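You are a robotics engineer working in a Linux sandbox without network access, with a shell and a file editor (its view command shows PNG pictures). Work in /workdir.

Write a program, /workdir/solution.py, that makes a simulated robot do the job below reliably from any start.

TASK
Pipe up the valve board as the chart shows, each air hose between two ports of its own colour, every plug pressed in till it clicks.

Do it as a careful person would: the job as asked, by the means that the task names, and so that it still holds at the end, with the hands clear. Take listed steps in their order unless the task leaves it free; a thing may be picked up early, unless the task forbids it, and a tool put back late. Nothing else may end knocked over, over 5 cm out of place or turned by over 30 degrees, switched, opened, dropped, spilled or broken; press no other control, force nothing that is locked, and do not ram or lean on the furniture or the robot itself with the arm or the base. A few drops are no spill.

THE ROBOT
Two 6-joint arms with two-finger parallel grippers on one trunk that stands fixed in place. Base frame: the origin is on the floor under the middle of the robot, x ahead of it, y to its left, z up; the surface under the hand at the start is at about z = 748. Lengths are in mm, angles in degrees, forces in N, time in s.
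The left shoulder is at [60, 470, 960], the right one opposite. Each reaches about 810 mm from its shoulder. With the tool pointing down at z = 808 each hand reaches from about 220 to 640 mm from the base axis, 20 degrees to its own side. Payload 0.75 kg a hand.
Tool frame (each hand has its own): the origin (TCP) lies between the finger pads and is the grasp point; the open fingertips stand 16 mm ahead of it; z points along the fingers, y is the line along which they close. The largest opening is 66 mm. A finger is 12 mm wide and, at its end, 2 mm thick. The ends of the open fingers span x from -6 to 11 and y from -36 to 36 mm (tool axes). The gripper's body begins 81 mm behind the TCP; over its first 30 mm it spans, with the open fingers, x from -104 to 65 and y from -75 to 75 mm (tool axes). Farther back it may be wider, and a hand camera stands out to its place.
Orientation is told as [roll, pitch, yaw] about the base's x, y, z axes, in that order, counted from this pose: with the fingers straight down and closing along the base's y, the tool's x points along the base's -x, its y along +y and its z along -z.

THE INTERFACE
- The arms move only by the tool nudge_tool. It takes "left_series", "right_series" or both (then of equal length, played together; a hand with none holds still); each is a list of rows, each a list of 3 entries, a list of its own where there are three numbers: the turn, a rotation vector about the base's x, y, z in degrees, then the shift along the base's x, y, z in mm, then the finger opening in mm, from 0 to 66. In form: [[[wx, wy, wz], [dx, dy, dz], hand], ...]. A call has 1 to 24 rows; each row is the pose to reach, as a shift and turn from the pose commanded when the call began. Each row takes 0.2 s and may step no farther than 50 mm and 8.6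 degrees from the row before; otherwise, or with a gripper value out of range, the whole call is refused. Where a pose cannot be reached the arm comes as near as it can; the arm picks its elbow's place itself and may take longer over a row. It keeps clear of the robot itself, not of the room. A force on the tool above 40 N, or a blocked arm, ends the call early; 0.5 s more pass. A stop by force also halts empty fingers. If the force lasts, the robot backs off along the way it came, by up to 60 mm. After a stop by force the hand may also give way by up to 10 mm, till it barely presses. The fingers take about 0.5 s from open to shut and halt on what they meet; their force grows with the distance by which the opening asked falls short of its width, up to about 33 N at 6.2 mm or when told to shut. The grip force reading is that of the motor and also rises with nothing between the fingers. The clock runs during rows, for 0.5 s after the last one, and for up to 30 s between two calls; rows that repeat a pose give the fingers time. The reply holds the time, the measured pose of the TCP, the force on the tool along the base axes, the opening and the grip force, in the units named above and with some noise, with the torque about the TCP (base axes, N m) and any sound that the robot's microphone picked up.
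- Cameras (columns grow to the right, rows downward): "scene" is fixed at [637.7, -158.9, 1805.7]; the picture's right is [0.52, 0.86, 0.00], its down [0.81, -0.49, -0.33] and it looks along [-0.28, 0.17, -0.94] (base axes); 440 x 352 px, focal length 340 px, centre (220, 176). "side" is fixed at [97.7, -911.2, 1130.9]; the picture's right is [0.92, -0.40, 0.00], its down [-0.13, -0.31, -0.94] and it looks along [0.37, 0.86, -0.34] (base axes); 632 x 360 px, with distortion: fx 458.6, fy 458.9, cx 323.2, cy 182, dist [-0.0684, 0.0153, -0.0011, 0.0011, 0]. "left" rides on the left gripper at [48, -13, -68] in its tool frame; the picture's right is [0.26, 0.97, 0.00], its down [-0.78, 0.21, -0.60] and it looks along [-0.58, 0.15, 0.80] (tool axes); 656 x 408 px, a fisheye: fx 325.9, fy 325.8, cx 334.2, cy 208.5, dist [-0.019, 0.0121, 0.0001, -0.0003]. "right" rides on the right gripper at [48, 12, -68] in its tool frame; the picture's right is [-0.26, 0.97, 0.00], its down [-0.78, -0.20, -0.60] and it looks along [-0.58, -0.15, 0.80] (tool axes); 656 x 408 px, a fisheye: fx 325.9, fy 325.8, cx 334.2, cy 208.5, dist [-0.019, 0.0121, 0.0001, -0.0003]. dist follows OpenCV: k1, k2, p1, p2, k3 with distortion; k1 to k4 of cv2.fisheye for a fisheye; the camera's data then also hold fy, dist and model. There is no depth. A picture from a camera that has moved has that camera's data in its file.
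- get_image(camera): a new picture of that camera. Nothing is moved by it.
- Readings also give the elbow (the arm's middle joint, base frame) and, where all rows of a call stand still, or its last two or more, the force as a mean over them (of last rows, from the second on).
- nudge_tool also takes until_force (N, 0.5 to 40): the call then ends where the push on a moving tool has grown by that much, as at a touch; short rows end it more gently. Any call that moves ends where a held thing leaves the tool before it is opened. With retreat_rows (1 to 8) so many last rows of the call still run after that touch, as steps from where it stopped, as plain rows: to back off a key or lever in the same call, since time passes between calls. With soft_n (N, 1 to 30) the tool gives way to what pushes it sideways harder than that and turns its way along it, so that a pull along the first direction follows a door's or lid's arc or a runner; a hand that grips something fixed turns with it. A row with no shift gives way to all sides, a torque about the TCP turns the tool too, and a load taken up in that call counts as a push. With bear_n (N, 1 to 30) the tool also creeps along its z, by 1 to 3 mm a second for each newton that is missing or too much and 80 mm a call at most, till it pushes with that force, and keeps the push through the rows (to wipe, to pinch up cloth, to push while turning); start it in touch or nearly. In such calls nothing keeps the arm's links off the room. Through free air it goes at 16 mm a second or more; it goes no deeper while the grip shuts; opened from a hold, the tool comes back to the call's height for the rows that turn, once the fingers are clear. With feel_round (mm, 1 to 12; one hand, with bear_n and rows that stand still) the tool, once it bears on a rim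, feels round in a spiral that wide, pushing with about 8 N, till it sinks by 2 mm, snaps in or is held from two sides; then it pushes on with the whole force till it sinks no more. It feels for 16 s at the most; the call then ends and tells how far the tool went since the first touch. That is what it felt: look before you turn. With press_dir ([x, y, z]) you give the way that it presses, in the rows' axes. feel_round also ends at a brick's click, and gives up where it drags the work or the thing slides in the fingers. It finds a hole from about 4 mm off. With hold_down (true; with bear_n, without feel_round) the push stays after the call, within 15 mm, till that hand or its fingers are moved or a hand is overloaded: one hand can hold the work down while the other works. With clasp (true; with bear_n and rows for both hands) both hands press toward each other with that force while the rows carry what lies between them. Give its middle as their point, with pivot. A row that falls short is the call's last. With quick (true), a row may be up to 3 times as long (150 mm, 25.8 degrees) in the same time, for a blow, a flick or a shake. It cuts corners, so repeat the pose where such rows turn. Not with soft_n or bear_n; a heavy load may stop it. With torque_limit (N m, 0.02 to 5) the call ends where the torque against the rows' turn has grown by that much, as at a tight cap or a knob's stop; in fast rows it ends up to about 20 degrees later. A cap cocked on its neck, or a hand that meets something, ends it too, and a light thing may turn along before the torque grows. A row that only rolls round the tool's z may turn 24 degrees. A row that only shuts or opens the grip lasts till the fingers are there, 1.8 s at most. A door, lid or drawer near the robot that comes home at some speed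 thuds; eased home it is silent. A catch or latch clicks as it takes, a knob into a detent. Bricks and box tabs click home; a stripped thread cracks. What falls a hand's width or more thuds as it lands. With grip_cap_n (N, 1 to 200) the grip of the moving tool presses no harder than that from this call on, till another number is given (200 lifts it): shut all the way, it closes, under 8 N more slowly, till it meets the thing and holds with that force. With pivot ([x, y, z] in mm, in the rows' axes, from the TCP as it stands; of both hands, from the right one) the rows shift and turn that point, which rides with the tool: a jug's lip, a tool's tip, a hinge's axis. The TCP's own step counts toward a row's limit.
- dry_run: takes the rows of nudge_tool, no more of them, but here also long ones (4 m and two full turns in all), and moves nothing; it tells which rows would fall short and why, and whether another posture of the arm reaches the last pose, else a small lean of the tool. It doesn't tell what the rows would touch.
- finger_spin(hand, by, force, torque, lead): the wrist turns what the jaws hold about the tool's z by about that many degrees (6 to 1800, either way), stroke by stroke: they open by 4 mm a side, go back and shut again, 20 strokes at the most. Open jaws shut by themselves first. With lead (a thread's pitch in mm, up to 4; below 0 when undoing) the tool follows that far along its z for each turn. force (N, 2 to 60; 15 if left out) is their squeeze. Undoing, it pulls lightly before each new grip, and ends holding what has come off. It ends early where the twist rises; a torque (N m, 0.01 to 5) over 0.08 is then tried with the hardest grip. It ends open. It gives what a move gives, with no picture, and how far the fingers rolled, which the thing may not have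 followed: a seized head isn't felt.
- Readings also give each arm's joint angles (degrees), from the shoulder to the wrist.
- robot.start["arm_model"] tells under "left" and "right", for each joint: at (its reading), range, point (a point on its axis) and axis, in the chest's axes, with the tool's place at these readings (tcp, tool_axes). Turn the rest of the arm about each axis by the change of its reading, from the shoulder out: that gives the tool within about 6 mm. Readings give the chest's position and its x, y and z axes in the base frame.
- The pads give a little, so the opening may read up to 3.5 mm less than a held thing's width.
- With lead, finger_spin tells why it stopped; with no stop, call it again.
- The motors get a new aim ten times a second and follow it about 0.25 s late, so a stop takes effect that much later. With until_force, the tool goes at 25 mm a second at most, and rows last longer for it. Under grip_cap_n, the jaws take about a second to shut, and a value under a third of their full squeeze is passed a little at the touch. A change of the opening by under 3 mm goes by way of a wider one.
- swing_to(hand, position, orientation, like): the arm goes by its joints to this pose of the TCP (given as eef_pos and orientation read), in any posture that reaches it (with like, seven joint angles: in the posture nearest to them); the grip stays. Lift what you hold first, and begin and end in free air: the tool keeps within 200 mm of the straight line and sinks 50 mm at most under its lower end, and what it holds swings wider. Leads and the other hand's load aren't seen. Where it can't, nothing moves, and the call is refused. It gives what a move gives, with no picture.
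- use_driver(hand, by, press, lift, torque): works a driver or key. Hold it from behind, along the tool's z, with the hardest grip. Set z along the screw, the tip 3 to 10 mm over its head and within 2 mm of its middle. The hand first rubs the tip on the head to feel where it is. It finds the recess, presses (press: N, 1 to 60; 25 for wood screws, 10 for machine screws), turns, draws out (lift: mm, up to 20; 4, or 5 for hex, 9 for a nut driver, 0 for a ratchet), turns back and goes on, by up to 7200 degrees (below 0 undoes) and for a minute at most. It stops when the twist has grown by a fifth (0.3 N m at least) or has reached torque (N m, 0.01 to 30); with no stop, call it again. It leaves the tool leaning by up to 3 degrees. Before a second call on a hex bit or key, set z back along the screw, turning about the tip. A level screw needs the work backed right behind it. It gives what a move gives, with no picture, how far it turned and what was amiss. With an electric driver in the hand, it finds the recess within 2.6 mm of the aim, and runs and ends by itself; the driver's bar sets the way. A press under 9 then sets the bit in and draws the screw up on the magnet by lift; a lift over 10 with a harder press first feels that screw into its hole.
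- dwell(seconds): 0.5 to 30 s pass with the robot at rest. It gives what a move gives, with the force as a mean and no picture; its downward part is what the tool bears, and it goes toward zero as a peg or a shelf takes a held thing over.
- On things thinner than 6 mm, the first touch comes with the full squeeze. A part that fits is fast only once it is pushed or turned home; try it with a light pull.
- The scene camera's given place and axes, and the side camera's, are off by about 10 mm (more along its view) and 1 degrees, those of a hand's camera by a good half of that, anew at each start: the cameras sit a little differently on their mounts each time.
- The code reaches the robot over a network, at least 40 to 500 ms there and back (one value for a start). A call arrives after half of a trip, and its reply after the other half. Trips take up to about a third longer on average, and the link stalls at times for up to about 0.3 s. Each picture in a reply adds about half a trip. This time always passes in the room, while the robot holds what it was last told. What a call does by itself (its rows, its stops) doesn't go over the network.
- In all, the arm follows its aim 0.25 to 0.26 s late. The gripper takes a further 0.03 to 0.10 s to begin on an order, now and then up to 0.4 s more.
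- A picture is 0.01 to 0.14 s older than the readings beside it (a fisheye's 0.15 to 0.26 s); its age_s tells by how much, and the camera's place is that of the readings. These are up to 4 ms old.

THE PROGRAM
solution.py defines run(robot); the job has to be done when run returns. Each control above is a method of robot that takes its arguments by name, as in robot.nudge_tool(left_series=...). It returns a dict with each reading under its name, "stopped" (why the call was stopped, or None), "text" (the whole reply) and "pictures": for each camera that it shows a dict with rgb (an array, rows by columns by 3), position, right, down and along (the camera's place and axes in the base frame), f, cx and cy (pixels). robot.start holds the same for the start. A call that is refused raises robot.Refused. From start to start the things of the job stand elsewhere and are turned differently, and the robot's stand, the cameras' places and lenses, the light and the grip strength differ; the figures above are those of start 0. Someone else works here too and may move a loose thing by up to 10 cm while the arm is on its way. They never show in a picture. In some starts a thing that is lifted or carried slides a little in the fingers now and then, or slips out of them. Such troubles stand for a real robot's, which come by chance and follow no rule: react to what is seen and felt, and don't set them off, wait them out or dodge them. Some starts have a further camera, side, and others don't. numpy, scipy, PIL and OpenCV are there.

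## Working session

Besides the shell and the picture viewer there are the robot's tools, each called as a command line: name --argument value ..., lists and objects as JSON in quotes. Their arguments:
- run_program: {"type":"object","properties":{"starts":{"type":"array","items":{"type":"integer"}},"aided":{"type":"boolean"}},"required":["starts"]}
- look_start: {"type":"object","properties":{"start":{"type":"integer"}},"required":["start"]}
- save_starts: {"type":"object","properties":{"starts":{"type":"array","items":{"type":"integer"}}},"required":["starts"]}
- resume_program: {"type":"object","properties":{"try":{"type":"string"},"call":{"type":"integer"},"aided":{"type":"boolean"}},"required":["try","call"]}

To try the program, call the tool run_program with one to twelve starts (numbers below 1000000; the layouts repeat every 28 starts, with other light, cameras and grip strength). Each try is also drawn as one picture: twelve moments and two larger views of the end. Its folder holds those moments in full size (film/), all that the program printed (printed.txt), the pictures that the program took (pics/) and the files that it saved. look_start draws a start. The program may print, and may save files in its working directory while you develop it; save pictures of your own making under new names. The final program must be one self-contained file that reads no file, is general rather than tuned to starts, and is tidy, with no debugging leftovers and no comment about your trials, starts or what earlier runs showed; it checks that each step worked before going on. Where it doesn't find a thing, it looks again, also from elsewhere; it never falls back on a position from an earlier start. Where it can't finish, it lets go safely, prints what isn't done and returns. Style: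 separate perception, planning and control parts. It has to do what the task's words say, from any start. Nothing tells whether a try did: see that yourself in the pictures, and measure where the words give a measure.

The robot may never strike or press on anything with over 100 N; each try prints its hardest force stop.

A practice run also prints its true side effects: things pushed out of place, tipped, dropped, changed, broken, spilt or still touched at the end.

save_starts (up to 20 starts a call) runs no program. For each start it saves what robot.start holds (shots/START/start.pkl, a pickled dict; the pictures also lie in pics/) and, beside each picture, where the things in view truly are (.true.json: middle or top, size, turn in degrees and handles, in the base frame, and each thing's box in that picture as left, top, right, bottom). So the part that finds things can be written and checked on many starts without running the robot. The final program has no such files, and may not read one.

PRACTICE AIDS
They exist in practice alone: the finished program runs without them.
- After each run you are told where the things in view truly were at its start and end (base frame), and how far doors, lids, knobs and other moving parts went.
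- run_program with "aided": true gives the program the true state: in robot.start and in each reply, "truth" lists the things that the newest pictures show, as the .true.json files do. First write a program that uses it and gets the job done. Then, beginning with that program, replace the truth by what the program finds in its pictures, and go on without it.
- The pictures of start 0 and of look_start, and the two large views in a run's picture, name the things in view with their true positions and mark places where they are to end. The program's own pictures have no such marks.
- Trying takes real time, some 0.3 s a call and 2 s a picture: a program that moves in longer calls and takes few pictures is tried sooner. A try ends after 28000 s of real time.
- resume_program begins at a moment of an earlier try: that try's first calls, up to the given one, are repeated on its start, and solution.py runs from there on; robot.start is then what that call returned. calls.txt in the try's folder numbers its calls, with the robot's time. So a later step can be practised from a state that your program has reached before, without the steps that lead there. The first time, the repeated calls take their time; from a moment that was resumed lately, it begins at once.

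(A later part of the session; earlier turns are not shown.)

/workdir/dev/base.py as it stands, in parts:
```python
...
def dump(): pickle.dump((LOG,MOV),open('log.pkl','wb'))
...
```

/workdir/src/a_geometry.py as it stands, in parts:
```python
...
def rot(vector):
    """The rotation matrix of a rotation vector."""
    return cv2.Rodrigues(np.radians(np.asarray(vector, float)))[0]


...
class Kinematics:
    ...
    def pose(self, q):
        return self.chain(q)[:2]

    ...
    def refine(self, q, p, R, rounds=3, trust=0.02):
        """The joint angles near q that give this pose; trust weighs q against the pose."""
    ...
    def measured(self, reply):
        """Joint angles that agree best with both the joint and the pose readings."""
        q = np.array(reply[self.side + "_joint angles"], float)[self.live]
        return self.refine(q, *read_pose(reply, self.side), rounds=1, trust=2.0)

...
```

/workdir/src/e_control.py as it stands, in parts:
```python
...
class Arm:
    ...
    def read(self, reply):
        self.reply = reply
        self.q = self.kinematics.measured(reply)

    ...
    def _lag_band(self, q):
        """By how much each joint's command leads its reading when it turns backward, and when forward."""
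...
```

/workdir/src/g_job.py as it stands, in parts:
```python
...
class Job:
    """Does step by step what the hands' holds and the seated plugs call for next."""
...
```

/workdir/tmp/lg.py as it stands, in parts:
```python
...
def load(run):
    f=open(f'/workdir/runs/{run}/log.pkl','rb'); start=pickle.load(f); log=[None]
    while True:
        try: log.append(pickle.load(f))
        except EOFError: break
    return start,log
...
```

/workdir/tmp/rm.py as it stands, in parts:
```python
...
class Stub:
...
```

```bash
cd /workdir && sed -n 130,217p src/a_geometry.py; cat > tmp/fr.py <<'E'
exec(open('/workdir/tmp/rm.py').read())
out=[]
for run in sorted(glob.glob('runs/01[23]_start*')):
    run=os.path.basename(run); start,log=load(run); job=Job(Stub(start)); txt=open(f'runs/{run}/log.txt').read()
    contact=set(int(n) for n in re.findall(r'\[(\d+) \d+s\]\s+(?:push|try|at plug|closed)',txt))
    cmd={}; qprev={}
    for n in range(1,len(log)):
        name,kw,r=log[n]
        if name=='get_image': continue
        for side,arm in job.arms.items():
            K=arm.kinematics; q=K.measured(r)
            if name=='swing_to' and kw['hand']==side:
                R=Rotation.from_euler('xyz',kw['orientation'],degrees=True).as_matrix()@np.diag([-1.,1,-1]); cmd[side]=K.refine(q,np.array(kw['position']),R,trust=0.001)
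            elif side+'_series' in kw and side in cmd:
                p0,R0=K.pose(cmd[side]); c=cmd[side]; cs=[c]
                for w,d,_ in kw[side+'_series'][-8:][::-1][:8]: pass
                rows=kw[side+'_series']; w,d,_=rows[-1]; c=K.refine(q,p0+d,rot(np.array(w))@R0,rounds=4,trust=0.001)
                k=len(rows)-1
                while k>=0 and np.allclose(rows[k][1],d) and np.allclose(rows[k][0],w): k-=1
                cb=K.refine(c,p0+rows[k][1],rot(np.array(rows[k][0]))@R0,rounds=4,trust=0.001) if k>=0 else cmd[side]
                low,high=arm._lag_band(q)
                if not r['stopped'] and n not in contact and q[4]>25: out.append((run,side,n,q,c-q,c-cb,q-qprev[side],low,high))
                cmd[side]=c
            qprev[side]=q
pickle.dump(out,open('tmp/fr.pkl','wb')); print(len(out))
E
python3 tmp/fr.py
```

```text
    def shows(self, pixels, margin=4):
        rows, columns = self.rgb.shape[:2]
        u, v = pixels[..., 0], pixels[..., 1]
        in_lens = np.linalg.norm((pixels - self.centre) / self.f, axis=-1) < 1.02
        return (u > margin) & (u < columns - margin) & (v > margin) & (v < rows - margin) & in_lens

    def sample(self, image, points):
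        """The image's values where the points (rows by columns by 3) appear."""
        pixels = self.project(points).astype(np.float32)
        return cv2.remap(image, pixels[..., 0], pixels[..., 1], cv2.INTER_LINEAR)


class Kinematics:
    """A six-joint arm with a spherical wrist, from the model that the robot gives."""

    def __init__(self, start, side):
        model = start["arm_model"][side]
        self.side = side
        self.live = [i for i, (low, high) in enumerate(model["range"]) if high > low]
        self.limits = np.array(model["range"], float)[self.live]
        chest = np.array(start["chest position"], float)
        u, _, vt = np.linalg.svd(np.array(model["tool_axes"], float).T)
        self.tcp, self.axes = np.array(model["tcp"]) + chest, u @ vt
        self.pivots = np.array(model["point"], float)[self.live] + chest
        self.hinges = unit(np.array(model["axis"], float)[self.live])
        self.tcp, self.axes, self.pivots, self.hinges = self.chain(-np.array(model["at"])[self.live])

    def chain(self, q):
        """The tool's place and axes, and each joint's point and axis."""
        R, t, pivots, hinges = np.eye(3), np.zeros(3), [], []
        for pivot, hinge, angle in zip(self.pivots, self.hinges, q):
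            pivots.append(R @ pivot + t)
            hinges.append(R @ hinge)
            turn = rot(hinge * angle)
            t, R = t + R @ (pivot - turn @ pivot), R @ turn
        return R @ self.tcp + t, R @ self.axes, np.array(pivots), np.array(hinges)

    def pose(self, q):
        return self.chain(q)[:2]

    def jacobian(self, q):
        p, _, pivots, hinges = self.chain(q)
        return np.vstack([np.radians(np.cross(hinges, p - pivots)).T, hinges.T])

    def refine(self, q, p, R, rounds=3, trust=0.02):
        """The joint angles near q that give this pose; trust weighs q against the pose."""
        weight = np.array([1, 1, 1, 3, 3, 3.0])
        first = q = np.array(q, float)
        for _ in range(rounds):
            p1, R1 = self.pose(q)
            error = np.r_[p - p1, rotvec(R @ R1.T)] * weight
            J = self.jacobian(q) * weight[:, None]
            q = q + np.linalg.solve(J.T @ J + trust ** 2 * np.eye(6), J.T @ error + trust ** 2 * (first - q))
        return q

    def measured(self, reply):
        """Joint angles that agree best with both the joint and the pose readings."""
        q = np.array(reply[self.side + "_joint angles"], float)[self.live]
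        return self.refine(q, *read_pose(reply, self.side), rounds=1, trust=2.0)

    def solutions(self, p, R, margin=4.0):
        """All elbow-up joint angles that give this pose and keep a margin to the joints' limits."""
        base, shoulder, elbow, _, wrist, _ = self.pivots
        turn = R @ self.axes.T
        target = p + turn @ (wrist - self.tcp)
        ahead = np.cross(self.hinges[1], UP)
        q1 = wrap(azimuth_of(target - base) - azimuth_of(ahead)) * np.sign(self.hinges[0][2])
        upper, fore = [complex(v @ ahead, v[2]) for v in (elbow - shoulder, wrist - elbow)]
        reach = complex(np.hypot(*(target - base)[:2]), target[2] - shoulder[2])
        cosine = (abs(reach) ** 2 - abs(upper) ** 2 - abs(fore) ** 2) / (2 * abs(upper) * abs(fore))
        if abs(cosine) > 1:
            return []
        q3 = np.angle(fore / upper) + np.arccos(cosine)
        q2 = np.angle((upper + fore * np.exp(-1j * q3)) / reach)
        arm = np.r_[q1, np.degrees([q2, q3])]
        for hinge, angle in zip(self.hinges, arm):
            turn = rot(hinge * angle).T @ turn
        roll, pitch = self.hinges[3], self.hinges[4]
        frame = np.column_stack([roll, pitch, np.cross(roll, pitch)])
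        m = frame.T @ turn @ frame
        a, b, c = np.degrees([np.arctan2(m[1, 0], -m[2, 0]), np.arccos(np.clip(m[0, 0], -1, 1)),
                              np.arctan2(m[0, 1], m[0, 2])])
        sense = np.sign(roll @ self.hinges[5])
        found = [np.r_[arm, wrap(a + half), pitched, wrap(sense * (c + half))] for half, pitched in ((0, b), (180, -b))]
        return [q for q in found if self.allows(q, margin)]

    def allows(self, q, margin=0.0):
        return bool(np.all(q > self.limits[:, 0] + margin) and np.all(q < self.limits[:, 1] - margin))
6970
```

```bash
cd /workdir && cat > tmp/fr2.py <<'E'
exec(open('/workdir/tmp/rm.py').read())
D=pickle.load(open('tmp/fr.pkl','rb'))
start,log=load('013_start25'); print(start['arm_model']['right']['range'])
from collections import defaultdict
G=defaultdict(list)
for run,side,n,q,lag,dc,dq,low,high in D: G[run,side].append((lag,dc,dq,low,high,q))
tot=defaultdict(list)
for k,v in G.items():
    lag,dc,dq,low,high,q=map(np.array,zip(*v)); s=''
    for j in range(5):
        for sg,edge in ((-1,low),(1,high)):
            m=(sg*dq[:,j]>0.7)&(sg*dc[:,j]>0.05); r=(lag-edge)[m,j]; med=np.median(r); s+=' %5.2f'%med; tot[j,sg].append((med,np.median(abs(r-med))*1.48,np.median(edge[m,j])))
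        s+=' |'
    if k[0].startswith('013'): print(k[0][9:].rjust(2),k[1][0],s)
for k,v in tot.items(): v=np.array(v); print(k,'edge %.2f mean %.2f sd between %.2f within %.2f'%(v[:,2].mean(),v[:,0].mean(),v[:,0].std(),v[:,1].mean()))
print(max(d[3][2] for d in D), [(d[0],d[2],d[3][2].round(1),d[4][2].round(1)) for d in D if d[3][2]>131][:14])
E
python3 tmp/fr2.py
```

```text
[[-175.0, 175.0], [-104.0, 70.0], [0.0, 0.0], [2.0, 178.0], [-175.0, 175.0], [-105.0, 126.0], [-175.0, 175.0]]
 1 l  -0.05  0.06 | -0.32 -0.02 |  0.15  0.10 |  0.08 -0.03 |  0.00  0.10 |
 1 r  -0.01 -0.01 | -0.18  0.00 | -0.15 -0.04 |  0.02 -0.14 |  0.06  0.06 |
11 l   0.03  0.02 | -0.26  0.03 | -0.08  0.01 | -0.03 -0.06 |  0.11  0.09 |
11 r  -0.02  0.04 | -0.30 -0.06 |  0.01  0.02 | -0.02 -0.09 |  0.02  0.04 |
13 l  -0.08  0.07 | -0.27  0.13 | -0.12 -0.01 |  0.02 -0.03 |  0.07  0.14 |
13 r  -0.05  0.09 | -0.29 -0.05 |  0.11  0.03 | -0.05 -0.05 | -0.01  0.02 |
14 l  -0.02  0.06 | -0.38  0.10 | -0.12 -0.02 |  0.03 -0.04 |  0.07  0.08 |
14 r  -0.02  0.04 | -0.16  0.03 | -0.02  0.08 | -0.07  0.02 | -0.03  0.07 |
15 l  -0.07  0.03 | -0.29  0.04 | -0.01 -0.02 | -0.03  0.06 | -0.01  0.11 |
15 r  -0.02  0.10 | -0.17  0.11 | -0.08 -0.05 |  0.03 -0.12 | -0.04  0.06 |
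19 l  -0.14  0.04 | -0.18 -0.02 |  0.18  0.13 |  0.10  0.03 | -0.09  0.01 |
19 r  -0.08  0.02 | -0.24  0.06 | -0.12  0.06 | -0.13 -0.06 |  0.00  0.12 |
25 l  -0.11 -0.04 | -0.30 -0.06 |  0.06  0.05 | -0.04 -0.01 | -0.04  0.07 |
25 r  -0.04  0.03 |  0.05  0.45 | -0.05 -0.10 |  0.04 -0.11 | -0.00  0.04 |
 3 l  -0.03  0.10 | -0.25  0.13 | -0.20 -0.14 | -0.01 -0.04 |  0.06  0.11 |
 3 r  -0.07  0.01 | -0.22  0.12 | -0.04  0.02 | -0.06  0.02 |  0.01 -0.01 |
 7 l  -0.03  0.15 | -0.33  0.02 | -0.22  0.05 | -0.04 -0.05 | -0.01  0.15 |
 7 r   0.01  0.07 | -0.28  0.20 | -0.36 -0.03 | -0.00 -0.07 | -0.01  0.12 |
 9 l  -0.02  0.09 | -0.36  0.15 | -0.09 -0.03 | -0.05 -0.02 |  0.00  0.07 |
 9 r   0.02  0.12 | -0.47 -0.00 | -0.03 -0.02 | -0.08 -0.03 |  0.06  0.13 |
(0, -1) edge -0.12 mean -0.05 sd between 0.05 within 0.13
(0, 1) edge 0.12 mean 0.05 sd between 0.04 within 0.12
(1, -1) edge -1.94 mean -0.23 sd between 0.12 within 0.30
(1, 1) edge -0.25 mean 0.06 sd between 0.10 within 0.18
(2, -1) edge -0.80 mean -0.06 sd between 0.15 within 0.26
(2, 1) edge 0.06 mean 0.01 sd between 0.08 within 0.23
(3, -1) edge -0.22 mean 0.00 sd between 0.11 within 0.29
(3, 1) edge 0.38 mean -0.04 sd between 0.05 within 0.25
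(4, -1) edge -0.28 mean 0.01 sd between 0.06 within 0.22
(4, 1) edge 0.09 mean 0.08 sd between 0.10 within 0.22
154.58151647928614 [('012_start0', 41, np.float64(131.1), np.float64(0.1)), ('012_start0', 42, np.float64(136.0), np.float64(0.1)), ('012_start0', 50, np.float64(146.3), np.float64(0.3)), ('012_start0', 117, np.float64(135.9), np.float64(0.2)), ('012_start0', 143, np.float64(136.0), np.float64(-0.1)), ('012_start0', 144, np.float64(136.2), np.float64(-0.2)), ('012_start0', 145, np.float64(136.3), np.float64(-0.3)), ('012_start0', 160, np.float64(144.7), np.float64(0.5)), ('012_start0', 162, np.float64(145.3), np.float64(0.1)), ('012_start0', 163, np.float64(146.0), np.float64(0.1)), ('012_start0', 164, np.float64(146.5), np.float64(0.1)), ('012_start0', 244, np.float64(136.1), np.float64(-0.0)), ('012_start0', 252, np.float64(146.4), np.float64(0.2)), ('012_start0', 325, np.float64(136.0), np.float64(0.1))]
```

```bash
cd /workdir && cat > tmp/fr3.py <<'E'
exec(open('/workdir/tmp/rm.py').read())
D=pickle.load(open('tmp/fr.pkl','rb'))
from collections import defaultdict
G=defaultdict(list)
for run,side,n,q,lag,dc,dq,low,high in D: G[run,side].append((lag,dc,dq,low,high,q))
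for gain,cross in ((0,0),(0.1,0),(0.2,0),(0.35,0),(0.5,0),(0.2,0.1),(0.35,0.15)):
    E=defaultdict(list)
    for k,v in G.items():
        b=np.zeros((2,6))
        for lag,dc,dq,low,high,q in v:
            small=np.abs(dq).max()<8
            for j in range(6):
                if abs(dc[j])>0.1 and dq[j]*dc[j]>0:
                    d=int(dc[j]>0); e=lag[j]-(high if d else low)[j]-b[d,j]; E[j,small].append(e); e=np.clip(e,-0.4,0.4); b[d,j]+=gain*e; b[1-d,j]+=cross*e
    print(gain,cross,'small',[round(float(np.percentile(np.abs(E[j,True]),80)),2) for j in range(6)],'big',[round(float(np.percentile(np.abs(E[j,False]),80)),2) for j in range(6)], 'mean small',[round(float(np.mean(E[j,True])),2) for j in range(3)])
# posture dependence: regress the shoulder and elbow edges on the model edge and speed
for j in (1,2):
  for d in (-1,1):
    X=[];y=[]
    for run,side,n,q,lag,dc,dq,low,high in D:
        if d*dc[j]>0.1 and dq[j]*dc[j]>0: X.append([1,low[1],low[2],abs(dc[j]),np.abs(dq).max()<8,q[1]/50,q[2]/100]); y.append(lag[j]-(high if d>0 else low)[j])
    X=np.array(X,float);y=np.array(y); c=np.linalg.lstsq(X,np.clip(y,-1.2,1.2),rcond=None)[0]; print(j,d,len(y),c,np.std(np.clip(y,-1.2,1.2)).round(2),np.std(np.clip(y,-1.2,1.2)-X@c).round(2))
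E
python3 tmp/fr3.py
```

```text
0 0 small [0.19, 0.3, 0.39, 0.39, 0.31, 0.43] big [0.21, 0.47, 0.36, 0.38, 0.31, 0.46] mean small [0.0, 0.03, -0.06]
0.1 0 small [0.15, 0.29, 0.34, 0.37, 0.31, 0.45] big [0.19, 0.33, 0.34, 0.38, 0.3, 0.45] mean small [0.0, 0.1, -0.02]
0.2 0 small [0.16, 0.3, 0.35, 0.38, 0.32, 0.46] big [0.2, 0.32, 0.35, 0.39, 0.31, 0.46] mean small [0.0, 0.1, -0.01]
0.35 0 small [0.16, 0.32, 0.35, 0.4, 0.33, 0.46] big [0.21, 0.33, 0.36, 0.4, 0.32, 0.48] mean small [-0.0, 0.11, -0.0]
0.5 0 small [0.16, 0.33, 0.36, 0.41, 0.34, 0.47] big [0.22, 0.34, 0.37, 0.42, 0.33, 0.49] mean small [-0.0, 0.11, 0.0]
0.2 0.1 small [0.15, 0.3, 0.35, 0.38, 0.31, 0.45] big [0.2, 0.33, 0.35, 0.38, 0.31, 0.46] mean small [-0.0, 0.1, -0.01]
0.35 0.15 small [0.15, 0.32, 0.35, 0.39, 0.33, 0.46] big [0.2, 0.33, 0.36, 0.4, 0.32, 0.48] mean small [-0.0, 0.11, 0.0]
1 -1 2603 [-0.78 -0.4   0.35 -0.04  0.02 -0.22  0.14] 0.34 0.25
1 1 3130 [ 0.35 -0.07  0.45  0.05  0.11 -0.32 -0.03] 0.28 0.26
2 -1 2570 [-0.42  0.16 -0.84 -0.06 -0.11  0.3   0.04] 0.38 0.37
2 1 2994 [ 0.34  0.24 -0.21  0.04  0.02  0.3  -0.15] 0.29 0.29
```

```bash
cd /workdir && ls && wc -l src/*.py && cat build.sh
```

```text
__pycache__
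build.sh
dev
old
pics
runs
shots
solution.py
src
start0
tmp
   217 src/a_geometry.py
   325 src/b_board.py
   386 src/c_plugs.py
   427 src/d_plan.py
   196 src/e_control.py
   448 src/f_skills.py
   259 src/g_job.py
    50 src/x_dev.py
     1 src/x_exp.py
    53 src/x_press.py
  2362 total
#!/bin/bash
# build.sh dev [extra files] | final
cd /workdir/src
if [ "$1" = final ]; then cat a_geometry.py b_board.py c_plugs.py d_plan.py e_control.py f_skills.py g_job.py | grep -v '#DEV' > ../solution.py
else shift; cat a_geometry.py b_board.py c_plugs.py d_plan.py e_control.py f_skills.py g_job.py x_dev.py "$@" > ../solution.py; fi
python3 -m py_compile ../solution.py && wc -l ../solution.py
```

```bash
cd /workdir && cat src/d_plan.py
```

```text
# ======================================================================================
# Planning
# ======================================================================================

# What stands on the board, in its axes: x from, x to, y from, y to, top.
BOARD_BOXES = np.array([
    (-250, 45, -185, 185, -47), (-42, 14, -155, 155, -19), (14, 42, -135, 90, -20),
    (-131, -99, 55, 155, -19), (-121, -109, 18, 55, -28), (-131, -99, -125, -25, -19), (-121, -109, -162, -125, -28),
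    (-214, -182, -85, 15, -19), (-204, -192, -122, -85, -28), (-230, -180, 88, 152, -17),
    (-212, -184, 127, 140, 13), (-208, -188, 123, 144, 13), (-204, -192, 119, 148, 13),
] + [(x - 8, x + 8, y - 8, y + 8, 0) for x, y, _ in PORTS.values()], float)
GRIP_POINT = np.array([1.5, 0.0, 11.2])  # where a barrel's middle is to lie between the fingers
SLANT = 55.0  # between the fingers and a held plug
TIP_GRIP = 23.0  # how far ahead of its barrel's middle a plug is held for the other hand to take it over
RELEASE_WIDTH = 22.0
STANDOFF = 50.0  # from where a hand takes its last look at what it is to grip
TETHER_SPANS = ((125, 220), (160, 205), (195, 180), (225, 150))  # from a port to its hose's free end: out and up
LONGEST_SPAN = 285.0  # between the places where a hose is held, if it is to stay slack
FINGER_SPHERES = 28
OUTWARD = {"left": 1, "right": -1}


@functools.lru_cache(maxsize=64)
def hand_spheres(side, width):
    """The gripper as spheres in the tool's frame: x, y, z and radius; the fingers' come first."""
    spheres = []
    for sign, z in itertools.product((1, -1), (14.5, 8, 0, -10, -22, -38, -55)):
        radius = 1 + 0.165 * (16 - z)
        spheres += [(x, sign * (width / 2 + radius), z, radius)
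                    for x in (-2 - 0.1 * (16 - z) + radius, 8 + 0.235 * (16 - z) - radius)]
    spheres += [(0, sign * (width / 2 + 12), -70, 20) for sign in (1, -1)]
    spheres += [(x, y, -94, 16) for x in (-16, 16) for y in (-58, -30, 0, 30, 58)]
    spheres += [(0, 0, z, 36) for z in (-125, -160, -195)]
    lens = -14 * OUTWARD[side]
    spheres += [(54, lens, -76, 16), (35, lens, -92, 10), (-80, 0, -100, 27), (-50, 0, -118, 18)]
    return np.array(spheres, float)


def placed(spheres, p, R):
    return np.c_[p + spheres[:, :3] @ R.T, spheres[:, 3]]


def lowest(side, R, width):
    """The height of a hand's lowest point over its TCP."""
    spheres = placed(hand_spheres(side, width), 0, R)
    return (spheres[:, 2] - spheres[:, 3]).min()


def box_distance(points, boxes):
    """Each point's distance from the nearest of the boxes, which stand on the table."""
    x, y, z = points.T[:, :, None]
    gaps = np.stack([np.maximum(boxes[:, 0] - x, x - boxes[:, 1]), np.maximum(boxes[:, 2] - y, y - boxes[:, 3]),
                     z - boxes[:, 4]])
    return (np.linalg.norm(np.maximum(gaps, 0), axis=0) + np.minimum(gaps.max(axis=0), 0)).min(axis=1)


def arch(link):
    """Points along the hose that stands between two ports, in the board's axes; its stiff ends have more of them."""
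    a, b = (PORT_PLACE[port] + PLUG_STAND * UP for port in link)
    angle = np.linspace(0, np.pi, 27)[:, None]
    for height in np.arange(60, 200, 4.0):
        points = a + (b - a) * (1 - np.cos(angle)) / 2 + height * np.sin(angle) * UP
        if np.linalg.norm(np.diff(points, axis=0), axis=1).sum() > HOSE_LENGTH:
            break
    return np.vstack([points] + [end + np.outer(np.linspace(-10, 10, 20), UP) for end in (a, b)])


class Room:
    """What the arms have to keep clear of."""

    def __init__(self, calibration):
        self.calibration = calibration
        self.arms = {}
        self.chart = np.array([75.0, 0, 0])
        self.seated = set()
        self.arches = {}
        self.anchor = None  # the port in which the other end of the hose in work is seated
        self.sounds = []

    def spheres(self, side, q, width):
        """An arm as spheres in the base frame, with the plug that it holds."""
        p, R = self.calibration.tool(side, q)
        hand, held = hand_spheres(side, width), self.arms[side].held
        if held is not None:
            hand = np.vstack([np.r_[held.tip - TIP_RADIUS * held.axis, TIP_RADIUS], hand])
        _, _, elbow, _, wrist, _ = self.calibration.kinematics[side].chain(q)[2]
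        forearm = np.c_[np.linspace(wrist, elbow, 6)[1:], np.full(5, 38.0)]
        return np.vstack([placed(hand, p, R), forearm])

    def gaps(self, spheres):
        """Each sphere's distance from the table, the board with its seated plugs, and the chart."""
        points = self.calibration.to_board(spheres[:, :3])
        plugs = [(x - 7, x + 7, y - 7, y + 7, PLUG_STAND) for x, y, _ in map(PORTS.get, self.seated)]
        height = points[:, 2] + PORT_HEIGHT
        x, y, _ = ((points - on_chart(self.chart, (0, 0))) @ rot(self.chart[2] * UP)).T
        before = height * np.cos(np.radians(CHART_LEAN)) - x * np.sin(np.radians(CHART_LEAN))
        chart = np.max([before - 5, np.abs(y) - CHART_WIDTH / 2 - 3, height - CHART_HEIGHT - 5], axis=0)
        return np.min([box_distance(points, np.vstack([BOARD_BOXES] + plugs)), height, chart], axis=0) - spheres[:, 3]

    def hose_points(self):
        return self.calibration.from_board(np.vstack(list(self.arches.values()) + [[0, 0, -1e3]]))

    def hose_gap(self, spheres):
        return (np.linalg.norm(spheres[:, None, :3] - self.hose_points(), axis=-1).min(axis=1) - spheres[:, 3]).min()

    def crowding(self, spheres, points=None):
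        """How much standing hose a hand pushes aside that comes down to this place."""
        offsets = (self.hose_points() if points is None else points)[:, None] - spheres[:, :3]
        offsets[..., 2] = np.minimum(offsets[..., 2], 0)
        depth = (spheres[:, 3] + 10 - np.linalg.norm(offsets, axis=-1)).max(axis=1)
        return np.clip(depth / 15, 0, 1).sum()

    def clearance(self, postures, hoses=False):
        """The least room that the arms have in these postures; an arm without one stays where it is."""
        spheres = {side: self.spheres(side, postures.get(side, arm.q), arm.width) for side, arm in self.arms.items()}
        gaps = [self.gaps(spheres[side]).min() for side in postures]
        if hoses:
            gaps += [self.hose_gap(spheres[side]) for side in postures]
        return min(gaps + [apart(*spheres.values()) - 10])

    def span(self, postures):
        """How far apart the hands, or a hand and a port, hold a hose's ends; 0 if one end is free."""
        ends = [self.calibration.tool(side, postures.get(side, arm.q))[0] for side, arm in self.arms.items() if arm.held is not None]
        ends += [self.calibration.port(self.anchor)] if self.anchor else []
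        return np.linalg.norm(ends[0] - ends[-1]) if ends else 0.0


def apart(a, b):
    return (np.linalg.norm(a[:, None, :3] - b[:, :3], axis=-1) - a[:, 3:] - b[:, 3]).min()


def joint_line(q0, q1, step=6.0):
    return list(np.linspace(q0, q1, int(np.abs(q1 - q0).max() / step) + 2)[1:])


def wrist_cost(q):
    """How awkward a posture is: near the wrist's singularity, or stretched, the arm is hard to steer."""
    return max(0, 30 - q[4]) ** 2 / 25 + max(0, abs(q[3]) - 100) / 6 + max(0, 25 - q[2]) / 2


def posture(calibration, side, p, R):
    """The joint readings for a pose, with the wrist bent the usual way; None if there are none."""
    return next((q for q in calibration.readings_for(side, p, R) if q[4] > 14), None)


def raised(calibration, side, q, height):
    """A posture like this one with the tool so much higher, and nearer to the shoulder if need be."""
    p, R = calibration.tool(side, q)
    back = unit(calibration.kinematics[side].pivots[1] - p)
    for lean in (0, 0.3, 0.6):
        found = posture(calibration, side, p + height * (UP + lean * back), R)
        if found is not None and np.abs(found - q).max() < 70:
            return found
    return q + np.array([0, -height / 9, 0, 0, 0, 0])


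def plan_route(room, goals, margin=25.0):
    """Waypoints (arms by joints) that take the arms to their goals; None if there are none.

    They keep clear of the room, of standing hoses if they can, and leave a held hose slack."""
    sides, calibration = list(goals), room.calibration
    q0, q1 = np.array([room.arms[side].q for side in sides]), np.array(list(goals.values()))

    def lifted(q, height):
        return np.array([raised(calibration, side, joints, height) for side, joints in zip(sides, q)]) if height else q

    routes, heights = [], (0, 50, 110, 200)
    starts, ends = ({height: lifted(q, height) for height in heights} for q in (q0, q1))
    for up, down in sorted(itertools.product(heights, repeat=2), key=sum):
        a, b = starts[up], ends[down]
        routes.append([a, b, q1])
        if len(sides) == 2:
            routes += [[a, a + (b - a) * share, b, q1] for share in ([[0.7], [0.1]], [[0.1], [0.7]])]
    paths = [[dict(zip(sides, q)) for a, b in zip([q0] + route, route) for q in joint_line(a, b)] for route in routes]
    longest = max(LONGEST_SPAN, *(room.span(dict(zip(sides, q))) + 5 for q in (q0, q1)))
    options = [(route, path) for route, path in zip(routes, paths) if all(room.span(q) < longest for q in path)]

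    def passable(path, hoses):
        first, last = (room.clearance(dict(zip(sides, q)), hoses) for q in (q0, q1))
        away = (np.abs(np.array([list(q.values()) for q in path]) - end).max(axis=(1, 2)) for end in (q0, q1))
        return all(room.clearance(q, hoses) > min(margin, first - 2 + 0.3 * a, last - 2 + 0.3 * b) for q, a, b in zip(path, *away))

    def brushing(option):
        return sum(room.crowding(room.spheres(side, q[side], room.arms[side].width)) for q in option[1] for side in sides)

    clear = next((route for route, path in options if passable(path, hoses=True)), None)
    return clear or next((route for route, path in sorted(options, key=brushing) if passable(path, hoses=False)), None)


def grasp_axes(axis, approach, slant):
    """The tool's axes for a thing along this axis that lies at a slant to the fingers."""
    s, c = np.sin(np.radians(slant)), np.cos(np.radians(slant))
    x, z = s * axis - c * approach, c * axis + s * approach
    return np.column_stack([x, np.cross(z, x), z])


def square_to(axis, direction):
    return unit(direction - (direction @ axis) * axis)


def plan_grasps(room, side, centre, axis, width, slants=(SLANT,), toward=-UP, other_q=None):
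    """Ways to grip a plug at a spot of its axis, the best first: cost, approach direction and slant."""
    calibration, grasps = room.calibration, []
    other = next(arm for name, arm in room.arms.items() if name != side)
    others = room.spheres(other.side, other.q if other_q is None else other_q, other.width)
    downward = square_to(axis, np.array([0.01, 0, -1]))
    for slant, roll in itertools.product(slants, range(-180, 180, 10)):
        approach = rot(axis * roll) @ downward
        R = grasp_axes(axis, approach, slant)
        if room.gaps(placed(hand_spheres(side, width), centre - R @ GRIP_POINT, R)).min() < -3:
            continue
        near, far = (posture(calibration, side, centre - R @ GRIP_POINT - back * approach, R) for back in (0, STANDOFF))
        if near is None or far is None or np.abs(near - far).max() > 45:
            continue
        spheres = room.spheres(side, near, width)
        gaps = np.minimum(room.gaps(spheres), room.gaps(room.spheres(side, far, width)))
        tips, body, between = gaps[:FINGER_SPHERES].min(), gaps[FINGER_SPHERES:].min(), apart(spheres, others)
        if tips > -3 and body > 3 and between > 12:
            cost = wrist_cost(near) + wrist_cost(far) / 2 + room.crowding(spheres) + abs(slant - slants[0]) / 4
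            cost += max(0, 1 - tips) + max(0, 12 - body) / 3 + max(0, 40 - between) / 6
            cost += angle_between(approach, toward) / 12 + np.abs(far - room.arms[side].q).max() / 60
            grasps.append((cost, approach, slant))
    return sorted(grasps, key=lambda grasp: grasp[0])


def lying_grasps(room, side, plug, by_tip=False):
    return plan_grasps(room, side, grip_spot(plug, by_tip), plug.axis, 20, (SLANT, 65, 45, 80))


def slant_of(held):
    return np.degrees(np.arctan2(held.axis[0], held.axis[2]))


def well_held(held, slack=0.0):
    """Whether a barrel lies between the fingers so that they can press it home."""
    x, _, z = held.centre
    return abs(x - GRIP_POINT[0]) < 6 + slack and 2 - slack < z < 14 + slack and abs(slant_of(held) - SLANT) < 12 + 3 * slack


def grip_spot(plug, by_tip):
    return plug.centre + TIP_GRIP * by_tip * plug.axis


def upright(held, azimuth):
    """The tool's axes that stand a held plug on its tip, the fingers pointing toward the azimuth."""
    R = tool_axes(azimuth, 90 - slant_of(held), camera_up=False)
    return rot_between(R @ held.axis, -UP) @ R


USUAL_HOLD = Plug(None, GRIP_POINT, [np.sin(np.radians(SLANT)), 0, np.cos(np.radians(SLANT))])


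def insertion_poses(room, side, port, toward, held):
    """The azimuths from which a hand can seat a plug in a port, each with its cost and the room that it takes.

    The hand should about face the hose's other end."""
    calibration = room.calibration
    for azimuth in range(-140, 141, 10):
        R = upright(held, azimuth)
        seated, above = (posture(calibration, side, calibration.port(port) + height * UP - R @ held.tip, R)
                         for height in (-SEATED_DEPTH, 60))
        if seated is None or above is None or np.abs(seated - above).max() > 45:
            continue
        spheres = room.spheres(side, seated, RELEASE_WIDTH)[int(room.arms[side].held is not None):]
        gaps = room.gaps(spheres)
        tips, body = gaps[:FINGER_SPHERES].min(), gaps[FINGER_SPHERES:].min()
        if tips > 0 and body > 2:
            cost = wrist_cost(seated) + max(0, 4 - tips) + max(0, 12 - body) / 2 + (wrap(azimuth - toward) / 40) ** 2
            p, R = calibration.tool(side, seated)
            sight = np.linspace(p + R @ calibration.seat(side)[0], calibration.port(port), 7)[:-1]
            yield azimuth, cost, np.vstack([spheres, spheres - np.r_[30 * heading(azimuth), 0], np.c_[sight, np.full(len(sight), 6.0)]])


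def plan_insertions(room, side, port, toward, held):
    """The azimuths from which a hand can seat a plug in a port, the best first."""
    poses = insertion_poses(room, side, port, toward, held)
    return [azimuth for azimuth, *_ in sorted(poses, key=lambda pose: pose[1] + room.crowding(pose[2]))]


def entry_posture(room, side, port, azimuth, postures):
    """Where a held plug comes down behind a port, to slide in from there under the hoses that lean over it."""
    calibration, arm, options = room.calibration, room.arms[side], []
    R = upright(arm.held, azimuth)
    for back in range(0, 81, 20):
        q = posture(calibration, side, calibration.port(port) + 32 * UP - back * heading(azimuth) - R @ arm.held.tip, R)
        if options and (q is None or np.abs(q - options[-1][1]).max() > 20 or room.clearance({**postures, side: q}) < 8
                        or room.span({**postures, side: q}) > LONGEST_SPAN):
            break
        options.append((room.crowding(room.spheres(side, q, arm.width)) - back / 30, q))
    say('  entry', [round(cost, 1) for cost, _ in options])  #DEV
    return min(options, key=lambda option: option[0])[1]


def facing(calibration, side, link, port):
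    """Where a hose runs from the hand that seats it: to the other hand at first, then to its seated end."""
    if port == link[0]:
        return -90 * OUTWARD[side]
    return azimuth_of(calibration.port(link[0]) - calibration.port(port))


class Schedule:
    """Weighs the orders in which the links can be piped, and the hands for their ports, by the hoses in the way."""

    REGRIP = 8.0  # the cost of one hand seating both ends

    def __init__(self, room, links):
        calibration, self.links, self.poses = room.calibration, links, {}
        arches = {link: calibration.from_board(arch(link)) for link in links}
        for link, end, side in itertools.product(links, (0, 1), SIDES):
            poses = insertion_poses(room, side, link[end], facing(calibration, side, link, link[end]), USUAL_HOLD)
            self.poses[link[end], side] = [(cost, {other: room.crowding(spheres, arches[other]) for other in links})
                                           for _, cost, spheres in poses]

    def port_cost(self, port, side, done):
        return min((cost + sum(map(crowding.get, done)) for cost, crowding in self.poses[port, side]), default=200)

    def hands(self, link, done):
        """The cost of piping a link after those that are done, and the best hand for each of its ports."""
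        return min((self.port_cost(link[0], a, done) + self.port_cost(link[1], b, done) + self.REGRIP * (a == b), (a, b))
                   for a, b in itertools.product(SIDES, repeat=2))

    @functools.lru_cache(maxsize=None)
    def cost(self, link, done):
        """The cost of piping this link next, and all the others after it."""
        after = done | {link}
        return self.hands(link, done)[0] + min((self.cost(other, after) for other in self.links if other not in after), default=0)


def viewing_posture(room, side, target, distance, orientations, gaze=24.0):
    """The handiest posture from which a hand's camera sees a point, so many degrees off the way its fingers point."""
    calibration = room.calibration
    spot = calibration.seat(side)[0] * [1, 0.5, 1] + distance * rot([0, -gaze, 0])[:, 2]
    options = [posture(calibration, side, target - R @ spot, R) for R in orientations]
    costs = [(wrist_cost(q) + np.abs(q - room.arms[side].q).max() / 60 + rank / 2, rank)
             for rank, q in enumerate(options) if q is not None and room.clearance({side: q}) > 12]
    return options[min(costs)[1]] if costs else None


def within_reach(calibration, side, p, R):
    """The posture for this pose, or for the nearest one toward the arm's shoulder that is handy."""
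    shoulder = calibration.kinematics[side].pivots[1]
    for back in range(0, 300, 25):
        q = posture(calibration, side, p + back * unit((shoulder - p) * [1, 1, 0]), R)
        if q is not None and q[2] > 20:
            return q
    return None


def resting_posture(calibration, side):
    return posture(calibration, side, np.array([300, OUTWARD[side] * 380, 1040.0]), tool_axes(-OUTWARD[side] * 40, 70, False))


def tip_up_posture(calibration, side, held, place, azimuth):
    """A posture from which a hose hangs steeply down, its plug's tip raised toward the azimuth."""
    for rise in (55, 40, 20):
        q = within_reach(calibration, side, np.array(place, float), tool_axes(azimuth, slant_of(held) - rise, True))
        if q is not None and wrist_cost(q) < 5:
            return q
    return None


def dangling_posture(calibration, side, held, place, azimuth):
    """A posture from which a hose droops forward, clear of the hand; and about where its free plug then hangs."""
    R = tool_axes(azimuth, 107 - slant_of(held), False)
    return within_reach(calibration, side, np.array(place, float), R), place + 92 * heading(azimuth) - 180 * UP


def presenting_posture(calibration, side, held, height=1215.0):
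    return dangling_posture(calibration, side, held, (340, OUTWARD[side] * 130, height), -OUTWARD[side] * 45)


def tethered_postures(room, side, port, bearings, elevations, looks):
    """Postures in which a hand holds up one end of a hose, with little slack, while the other is at a port.

    Each comes with its cost and the hand's bearing from the port; it looks so many degrees past the port."""
    calibration, width = room.calibration, room.arms[side].width
    for bearing, (distance, height), look, elevation in itertools.product(bearings, TETHER_SPANS, looks, elevations):
        p = calibration.port(port) + distance * heading(bearing) + height * UP
        q = posture(calibration, side, p, tool_axes(bearing + 180 + look, elevation, False))
        if q is not None and q[2] > 10:
            spheres = room.spheres(side, q, width)
            if room.gaps(spheres).min() > 25:
                yield wrist_cost(q) + 2 * room.crowding(spheres) + max(0, q[4] - 70) / 10 + abs(look) / 25, bearing, q


def waiting_posture(room, side, link, azimuth, other_q):
    """Where a hand holds the second end of a hose while the first goes into its port from this azimuth.

    The hands face each other, so that the hose can't fall behind a gripper; and the way on to the second port
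    is short, so that the plug hooks no standing hose."""
    calibration, arm, options = room.calibration, room.arms[side], []
    others = room.spheres(arm.other.side, other_q, arm.other.width)
    entry = calibration.port(link[1]) - [50, 0, 0]
    for cost, bearing, q in tethered_postures(room, side, link[0], azimuth + np.arange(-75, 76, 15), (55, 35), (-25, 0, 25)):
        if apart(room.spheres(side, q, arm.width), others) > 90:
            way = np.linalg.norm((calibration.tool(side, q)[0] - entry)[:2])
            options.append((cost + ((bearing - azimuth) / 50) ** 2 + way / 35, q))
    return min(options, key=lambda option: option[0], default=(0, None))[1]


def plan_approaches(room, arm, link, port):
    """The ways to bring a held plug to its port, the best first: the azimuth, and the postures of the holding hands."""
    calibration = room.calibration
    for azimuth in plan_insertions(room, arm.side, port, facing(calibration, arm.side, link, port), arm.held):
        R = upright(arm.held, azimuth)
        postures = {arm.side: posture(calibration, arm.side, calibration.port(port) + 32 * UP - R @ arm.held.tip, R)}
        if arm.other.held is not None and postures[arm.side] is not None:
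            postures[arm.other.side] = waiting_posture(room, arm.other.side, link, azimuth, postures[arm.side])
        if all(q is not None for q in postures.values()):
            yield azimuth, {**postures, arm.side: entry_posture(room, arm.side, port, azimuth, postures)}


def offering_posture(room, side, port):
    """Where a hand offers the free end of a hose that is seated in a port, and the way that the other hand comes.

    The hands face each other, and the hose leaves sideways between them."""
    arm, options = room.arms[side], []
    postures = tethered_postures(room, side, port, range(105, 256, 15), [90 - slant_of(arm.held)], OUTWARD[side] * np.array([-30, -50, -70]))
    for cost, bearing, q in sorted(postures, key=lambda option: option[0])[:25]:
        p, R = room.calibration.tool(side, q)
        plug, toward = arm.held.moved(p, R), -R[:, 2] * [1, 1, 0]
        grasps = plan_grasps(room, arm.other.side, grip_spot(plug, not arm.by_tip), plug.axis, 40, toward=toward, other_q=q)
        options += [(cost + grasp_cost + max(0, 70 - angle_between(approach, heading(bearing))) / 5, q, approach)
                    for grasp_cost, approach, _ in grasps if angle_between(approach, toward) < 35]
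    return min(options, key=lambda option: option[0], default=(0, None, None))[1:]
```

```bash
cd /workdir && cat src/e_control.py
```

```text
# ======================================================================================
# Control: the arms
# ======================================================================================

class Trouble(Exception):
    """A step didn't work."""


class Unreachable(Trouble):
    """A move couldn't be planned; nothing has moved."""


class Slipped(Trouble):
    """A hand has lost what it held."""


class Arm:
    """Moves one arm to true poses, making up for its calibration and for its joints' friction and sag."""

    COMPLIANCE = np.array([0.5, 0.23, 0.25, 0.8, 0.42, 0.8])  # degrees for each N m

    def __init__(self, robot, side, room):
        self.robot, self.side, self.room, self.calibration = robot, side, room, room.calibration
        self.kinematics = self.calibration.kinematics[side]
        self.width = 66.0
        self.held = None  # the plug that it holds, in the tool's frame
        self.by_tip = False  # whether it holds that by the metal tip, leaving the barrel free
        self.read(robot.start)
        self.command = self.q.copy()
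        room.arms[side] = self

    def read(self, reply):
        self.reply = reply
        self.q = self.kinematics.measured(reply)

    def call(self, name, **arguments):
        """Calls the robot, and notes both arms' readings and what was heard."""
        try:
            reply = getattr(self.robot, name)(**arguments)
        except self.robot.Refused as refusal:
            raise Unreachable(str(refusal)) from refusal
        heard = " ".join(line for line in reply["text"].splitlines() if line.startswith("heard"))
        self.room.sounds += re.findall("snap|pop", heard)
        if name != "get_image":
            for arm in self.room.arms.values():
                arm.read(reply)
        return reply

    @property
    def pose(self):
        return self.calibration.tool(self.side, self.q)

    @property
    def opening(self):
        return self.reply[self.side + "_width"]

    @property
    def force(self):
        return np.array(self.reply[self.side + "_contact_force"])

    @property
    def other(self):
        return next(arm for arm in self.room.arms.values() if arm is not self)

    def posture(self, p, R):
        return posture(self.calibration, self.side, p, R)

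    def wake(self):
        """Makes the commanded pose a known one: about the one that holds the tool where it is."""
        self.command = self.q + np.mean(self._lag_band(self.q), axis=0)
        p, R = self.kinematics.pose(self.command)
        orientation = Rotation.from_matrix(R @ np.diag([-1.0, 1.0, -1.0])).as_euler("xyz", degrees=True)
        self.call("swing_to", hand=self.side, position=p.tolist(), orientation=orientation.tolist(),
                  like=list(self.reply[self.side + "_joint angles"]))

    def _lag_band(self, q):
        """By how much each joint's command leads its reading when it turns backward, and when forward."""
        p, R, pivots, hinges = self.kinematics.chain(q)
        loads = ((1, (pivots[1] + pivots[2]) / 2, 9.8), (2, (pivots[2] + pivots[4]) / 2, 7.8), (5, p - 110 * R[:, 2], 8.8))
        torque = np.zeros(6)
        for last, centre, weight in loads:
            torque[:last + 1] += np.sum(hinges * np.cross(centre - pivots, -UP * weight), axis=1)[:last + 1] / 1000
        low = np.array([0, -0.32, -0.2, -0.8, -0.4, 0]) * torque - [0.12, 0, 0.02, 0.2, 0.22, 0.2]
        high = np.array([0, -0.033, -0.08, -0.8, -0.4, 0]) * torque + [0.12, 0, 0.37, 0.2, 0.16, 0.2]
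        return np.minimum(low, high), np.maximum(low, high)

    def commands(self, path):
        """The commands that make the joints follow this path."""
        q, lag, commands = self.q, self.command - self.q, []
        for goal in path:
            low, high = self._lag_band(goal)
            share, lag = np.clip((goal - q) / 0.12, -1, 1), np.clip(lag, low, high)
            lag = lag + np.abs(share) * (np.where(share > 0, high, low) - lag)
            q = goal
            commands.append(q + lag)
        return commands

    def pushing(self, p, R, force, point):
        """The command that takes the tool toward a nearby pose while it pushes with this force at a point of its frame."""
        q = self.calibration.readings_for(self.side, p, R, self.q)
        jacobian, (low, high) = self.kinematics.jacobian(q), self._lag_band(q)
        torque = (np.degrees(jacobian[:3]).T @ force + jacobian[3:].T @ np.cross(R @ point, force)) / 1000
        return q + (low + high) / 2 + (high - low) / 2 * np.clip((q - self.q) / 0.1, -1, 1) + self.COMPLIANCE * torque

    def straight(self, p, R=None, step=12.0):
        """The joint path that takes the tool straight to a true pose, so many mm to the row."""
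        p0, R0 = self.pose
        turn = np.zeros(3) if R is None else rotvec(R @ R0.T)
        count = int(max(np.linalg.norm(p - p0) / step, np.linalg.norm(turn) / 5)) + 1
        path = [self.q]
        for share in np.arange(1, count + 1) / count:
            path.append(self.calibration.readings_for(self.side, p0 + share * (p - p0), rot(share * turn) @ R0, path[-1]))
            if not self.kinematics.allows(path[-1], 1) or np.abs(path[-1] - path[-2]).max() > 25:
                raise Unreachable(f"the {self.side} arm can't go straight there")
        return path[1:]

    def send(self, commands, width=None, hold=0):
        self.width = self.width if width is None else float(width)
        play({self: commands}, hold)

    def line(self, p, R=None, width=None, step=12.0, hold=0):
        self.send(self.commands(self.straight(p, R, step)), width, hold)

    def travel(self, q, width=None, **options):
        self.width = self.width if width is None else float(width)
        travel({self: q}, **options)

    def grip(self, width, rows=3):
        self.send([self.command] * rows, width)

    def look(self):
        """A picture from this hand's camera, at rest."""
        camera = self.calibration.view(self.side, self.call("get_image", camera=self.side)["pictures"][self.side], self.q)
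        camera.width = self.opening
        return camera


def row_count(arms, q0, q1):
    """How many rows of full length it takes the arms from one set of joint angles to the next."""
    counts = [np.abs(q1 - q0).max() / 12]
    for arm, a, b in zip(arms, q0, q1):
        (p0, R0), (p1, R1) = arm.kinematics.pose(a), arm.kinematics.pose(b)
        counts += [np.linalg.norm(p1 - p0) / 44, np.linalg.norm(rotvec(R1 @ R0.T)) / 7.8]
    return max(counts)


def play(commands, hold=0):
    """Plays the arms' joint commands as rows; raises Trouble if the robot stops or a hand loses its hold."""
    arms = list(commands)
    rows = [np.array([arm.command for arm in arms])]
    for row in np.stack(list(commands.values()), axis=1):
        rows += list(np.linspace(rows[-1], row, int(row_count(arms, rows[-1], row)) + 2)[1:])
    rows = np.array(rows[1:] + rows[-1:] * hold)
    everyone = (arms[0], arms[0].other)
    for chunk in np.array_split(rows, -(-len(rows) // 24)):
        series = {}
        for arm, path in zip(arms, np.swapaxes(chunk, 0, 1)):
            p0, R0 = arm.kinematics.pose(arm.command)
            series[arm.side + "_series"] = [[rotvec(R @ R0.T).tolist(), (p - p0).tolist(), arm.width]
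                                            for p, R in map(arm.kinematics.pose, path)]
        reply = arms[0].call("nudge_tool", **series)
        for arm, command in zip(arms, chunk[-1]):
            arm.command = command
        halted = reply["stopped"] or "commanded pose is now" in reply["text"]
        for arm in everyone if halted else ():
            arm.wake()
        lost = [arm for arm in everyone if arm.held is not None and arm.opening < (2 if arm.by_tip else 8)]
        for arm in lost:
            arm.held = None
        if lost:
            raise Slipped(f"the {lost[0].side} hand lost its hold")
        if halted:
            raise Trouble(reply["stopped"] or "a move fell short")


def travel(goals, speed=0.85, hold=0):
    """Takes arms to postures together, by a planned route and gently at both ends."""
    arms = list(goals)
    if any(q is None for q in goals.values()):
        raise Unreachable("a pose is out of reach")
    route = plan_route(arms[0].room, {arm.side: q for arm, q in goals.items()})
    if route is None:
        raise Unreachable("there is no clear way")
    corners = [np.array([arm.q for arm in arms])] + route
    fine = np.array(corners[:1] + [q for a, b in zip(corners, corners[1:]) for q in joint_line(a, b, 4.0)])
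    along = np.r_[0, np.cumsum([row_count(arms, a, b) + 1e-6 for a, b in zip(fine, fine[1:])])]
    pace = np.ones(int(along[-1] / speed + 1.3) + (along[-1] > 1.5 * speed))
    pace[[0, -1]] = 0.4
    path = interp1d(along / along[-1], fine, axis=0)(np.minimum(np.cumsum(pace) / pace.sum(), 1))
    play({arm: arm.commands(path[:, k]) for k, arm in enumerate(arms)}, hold)
    for arm, q in goals.items():
        if np.linalg.norm(arm.kinematics.pose(q)[0] - arm.kinematics.pose(arm.q)[0]) > 15:
            arm.wake()
            raise Trouble(f"something holds the {arm.side} arm back")
```

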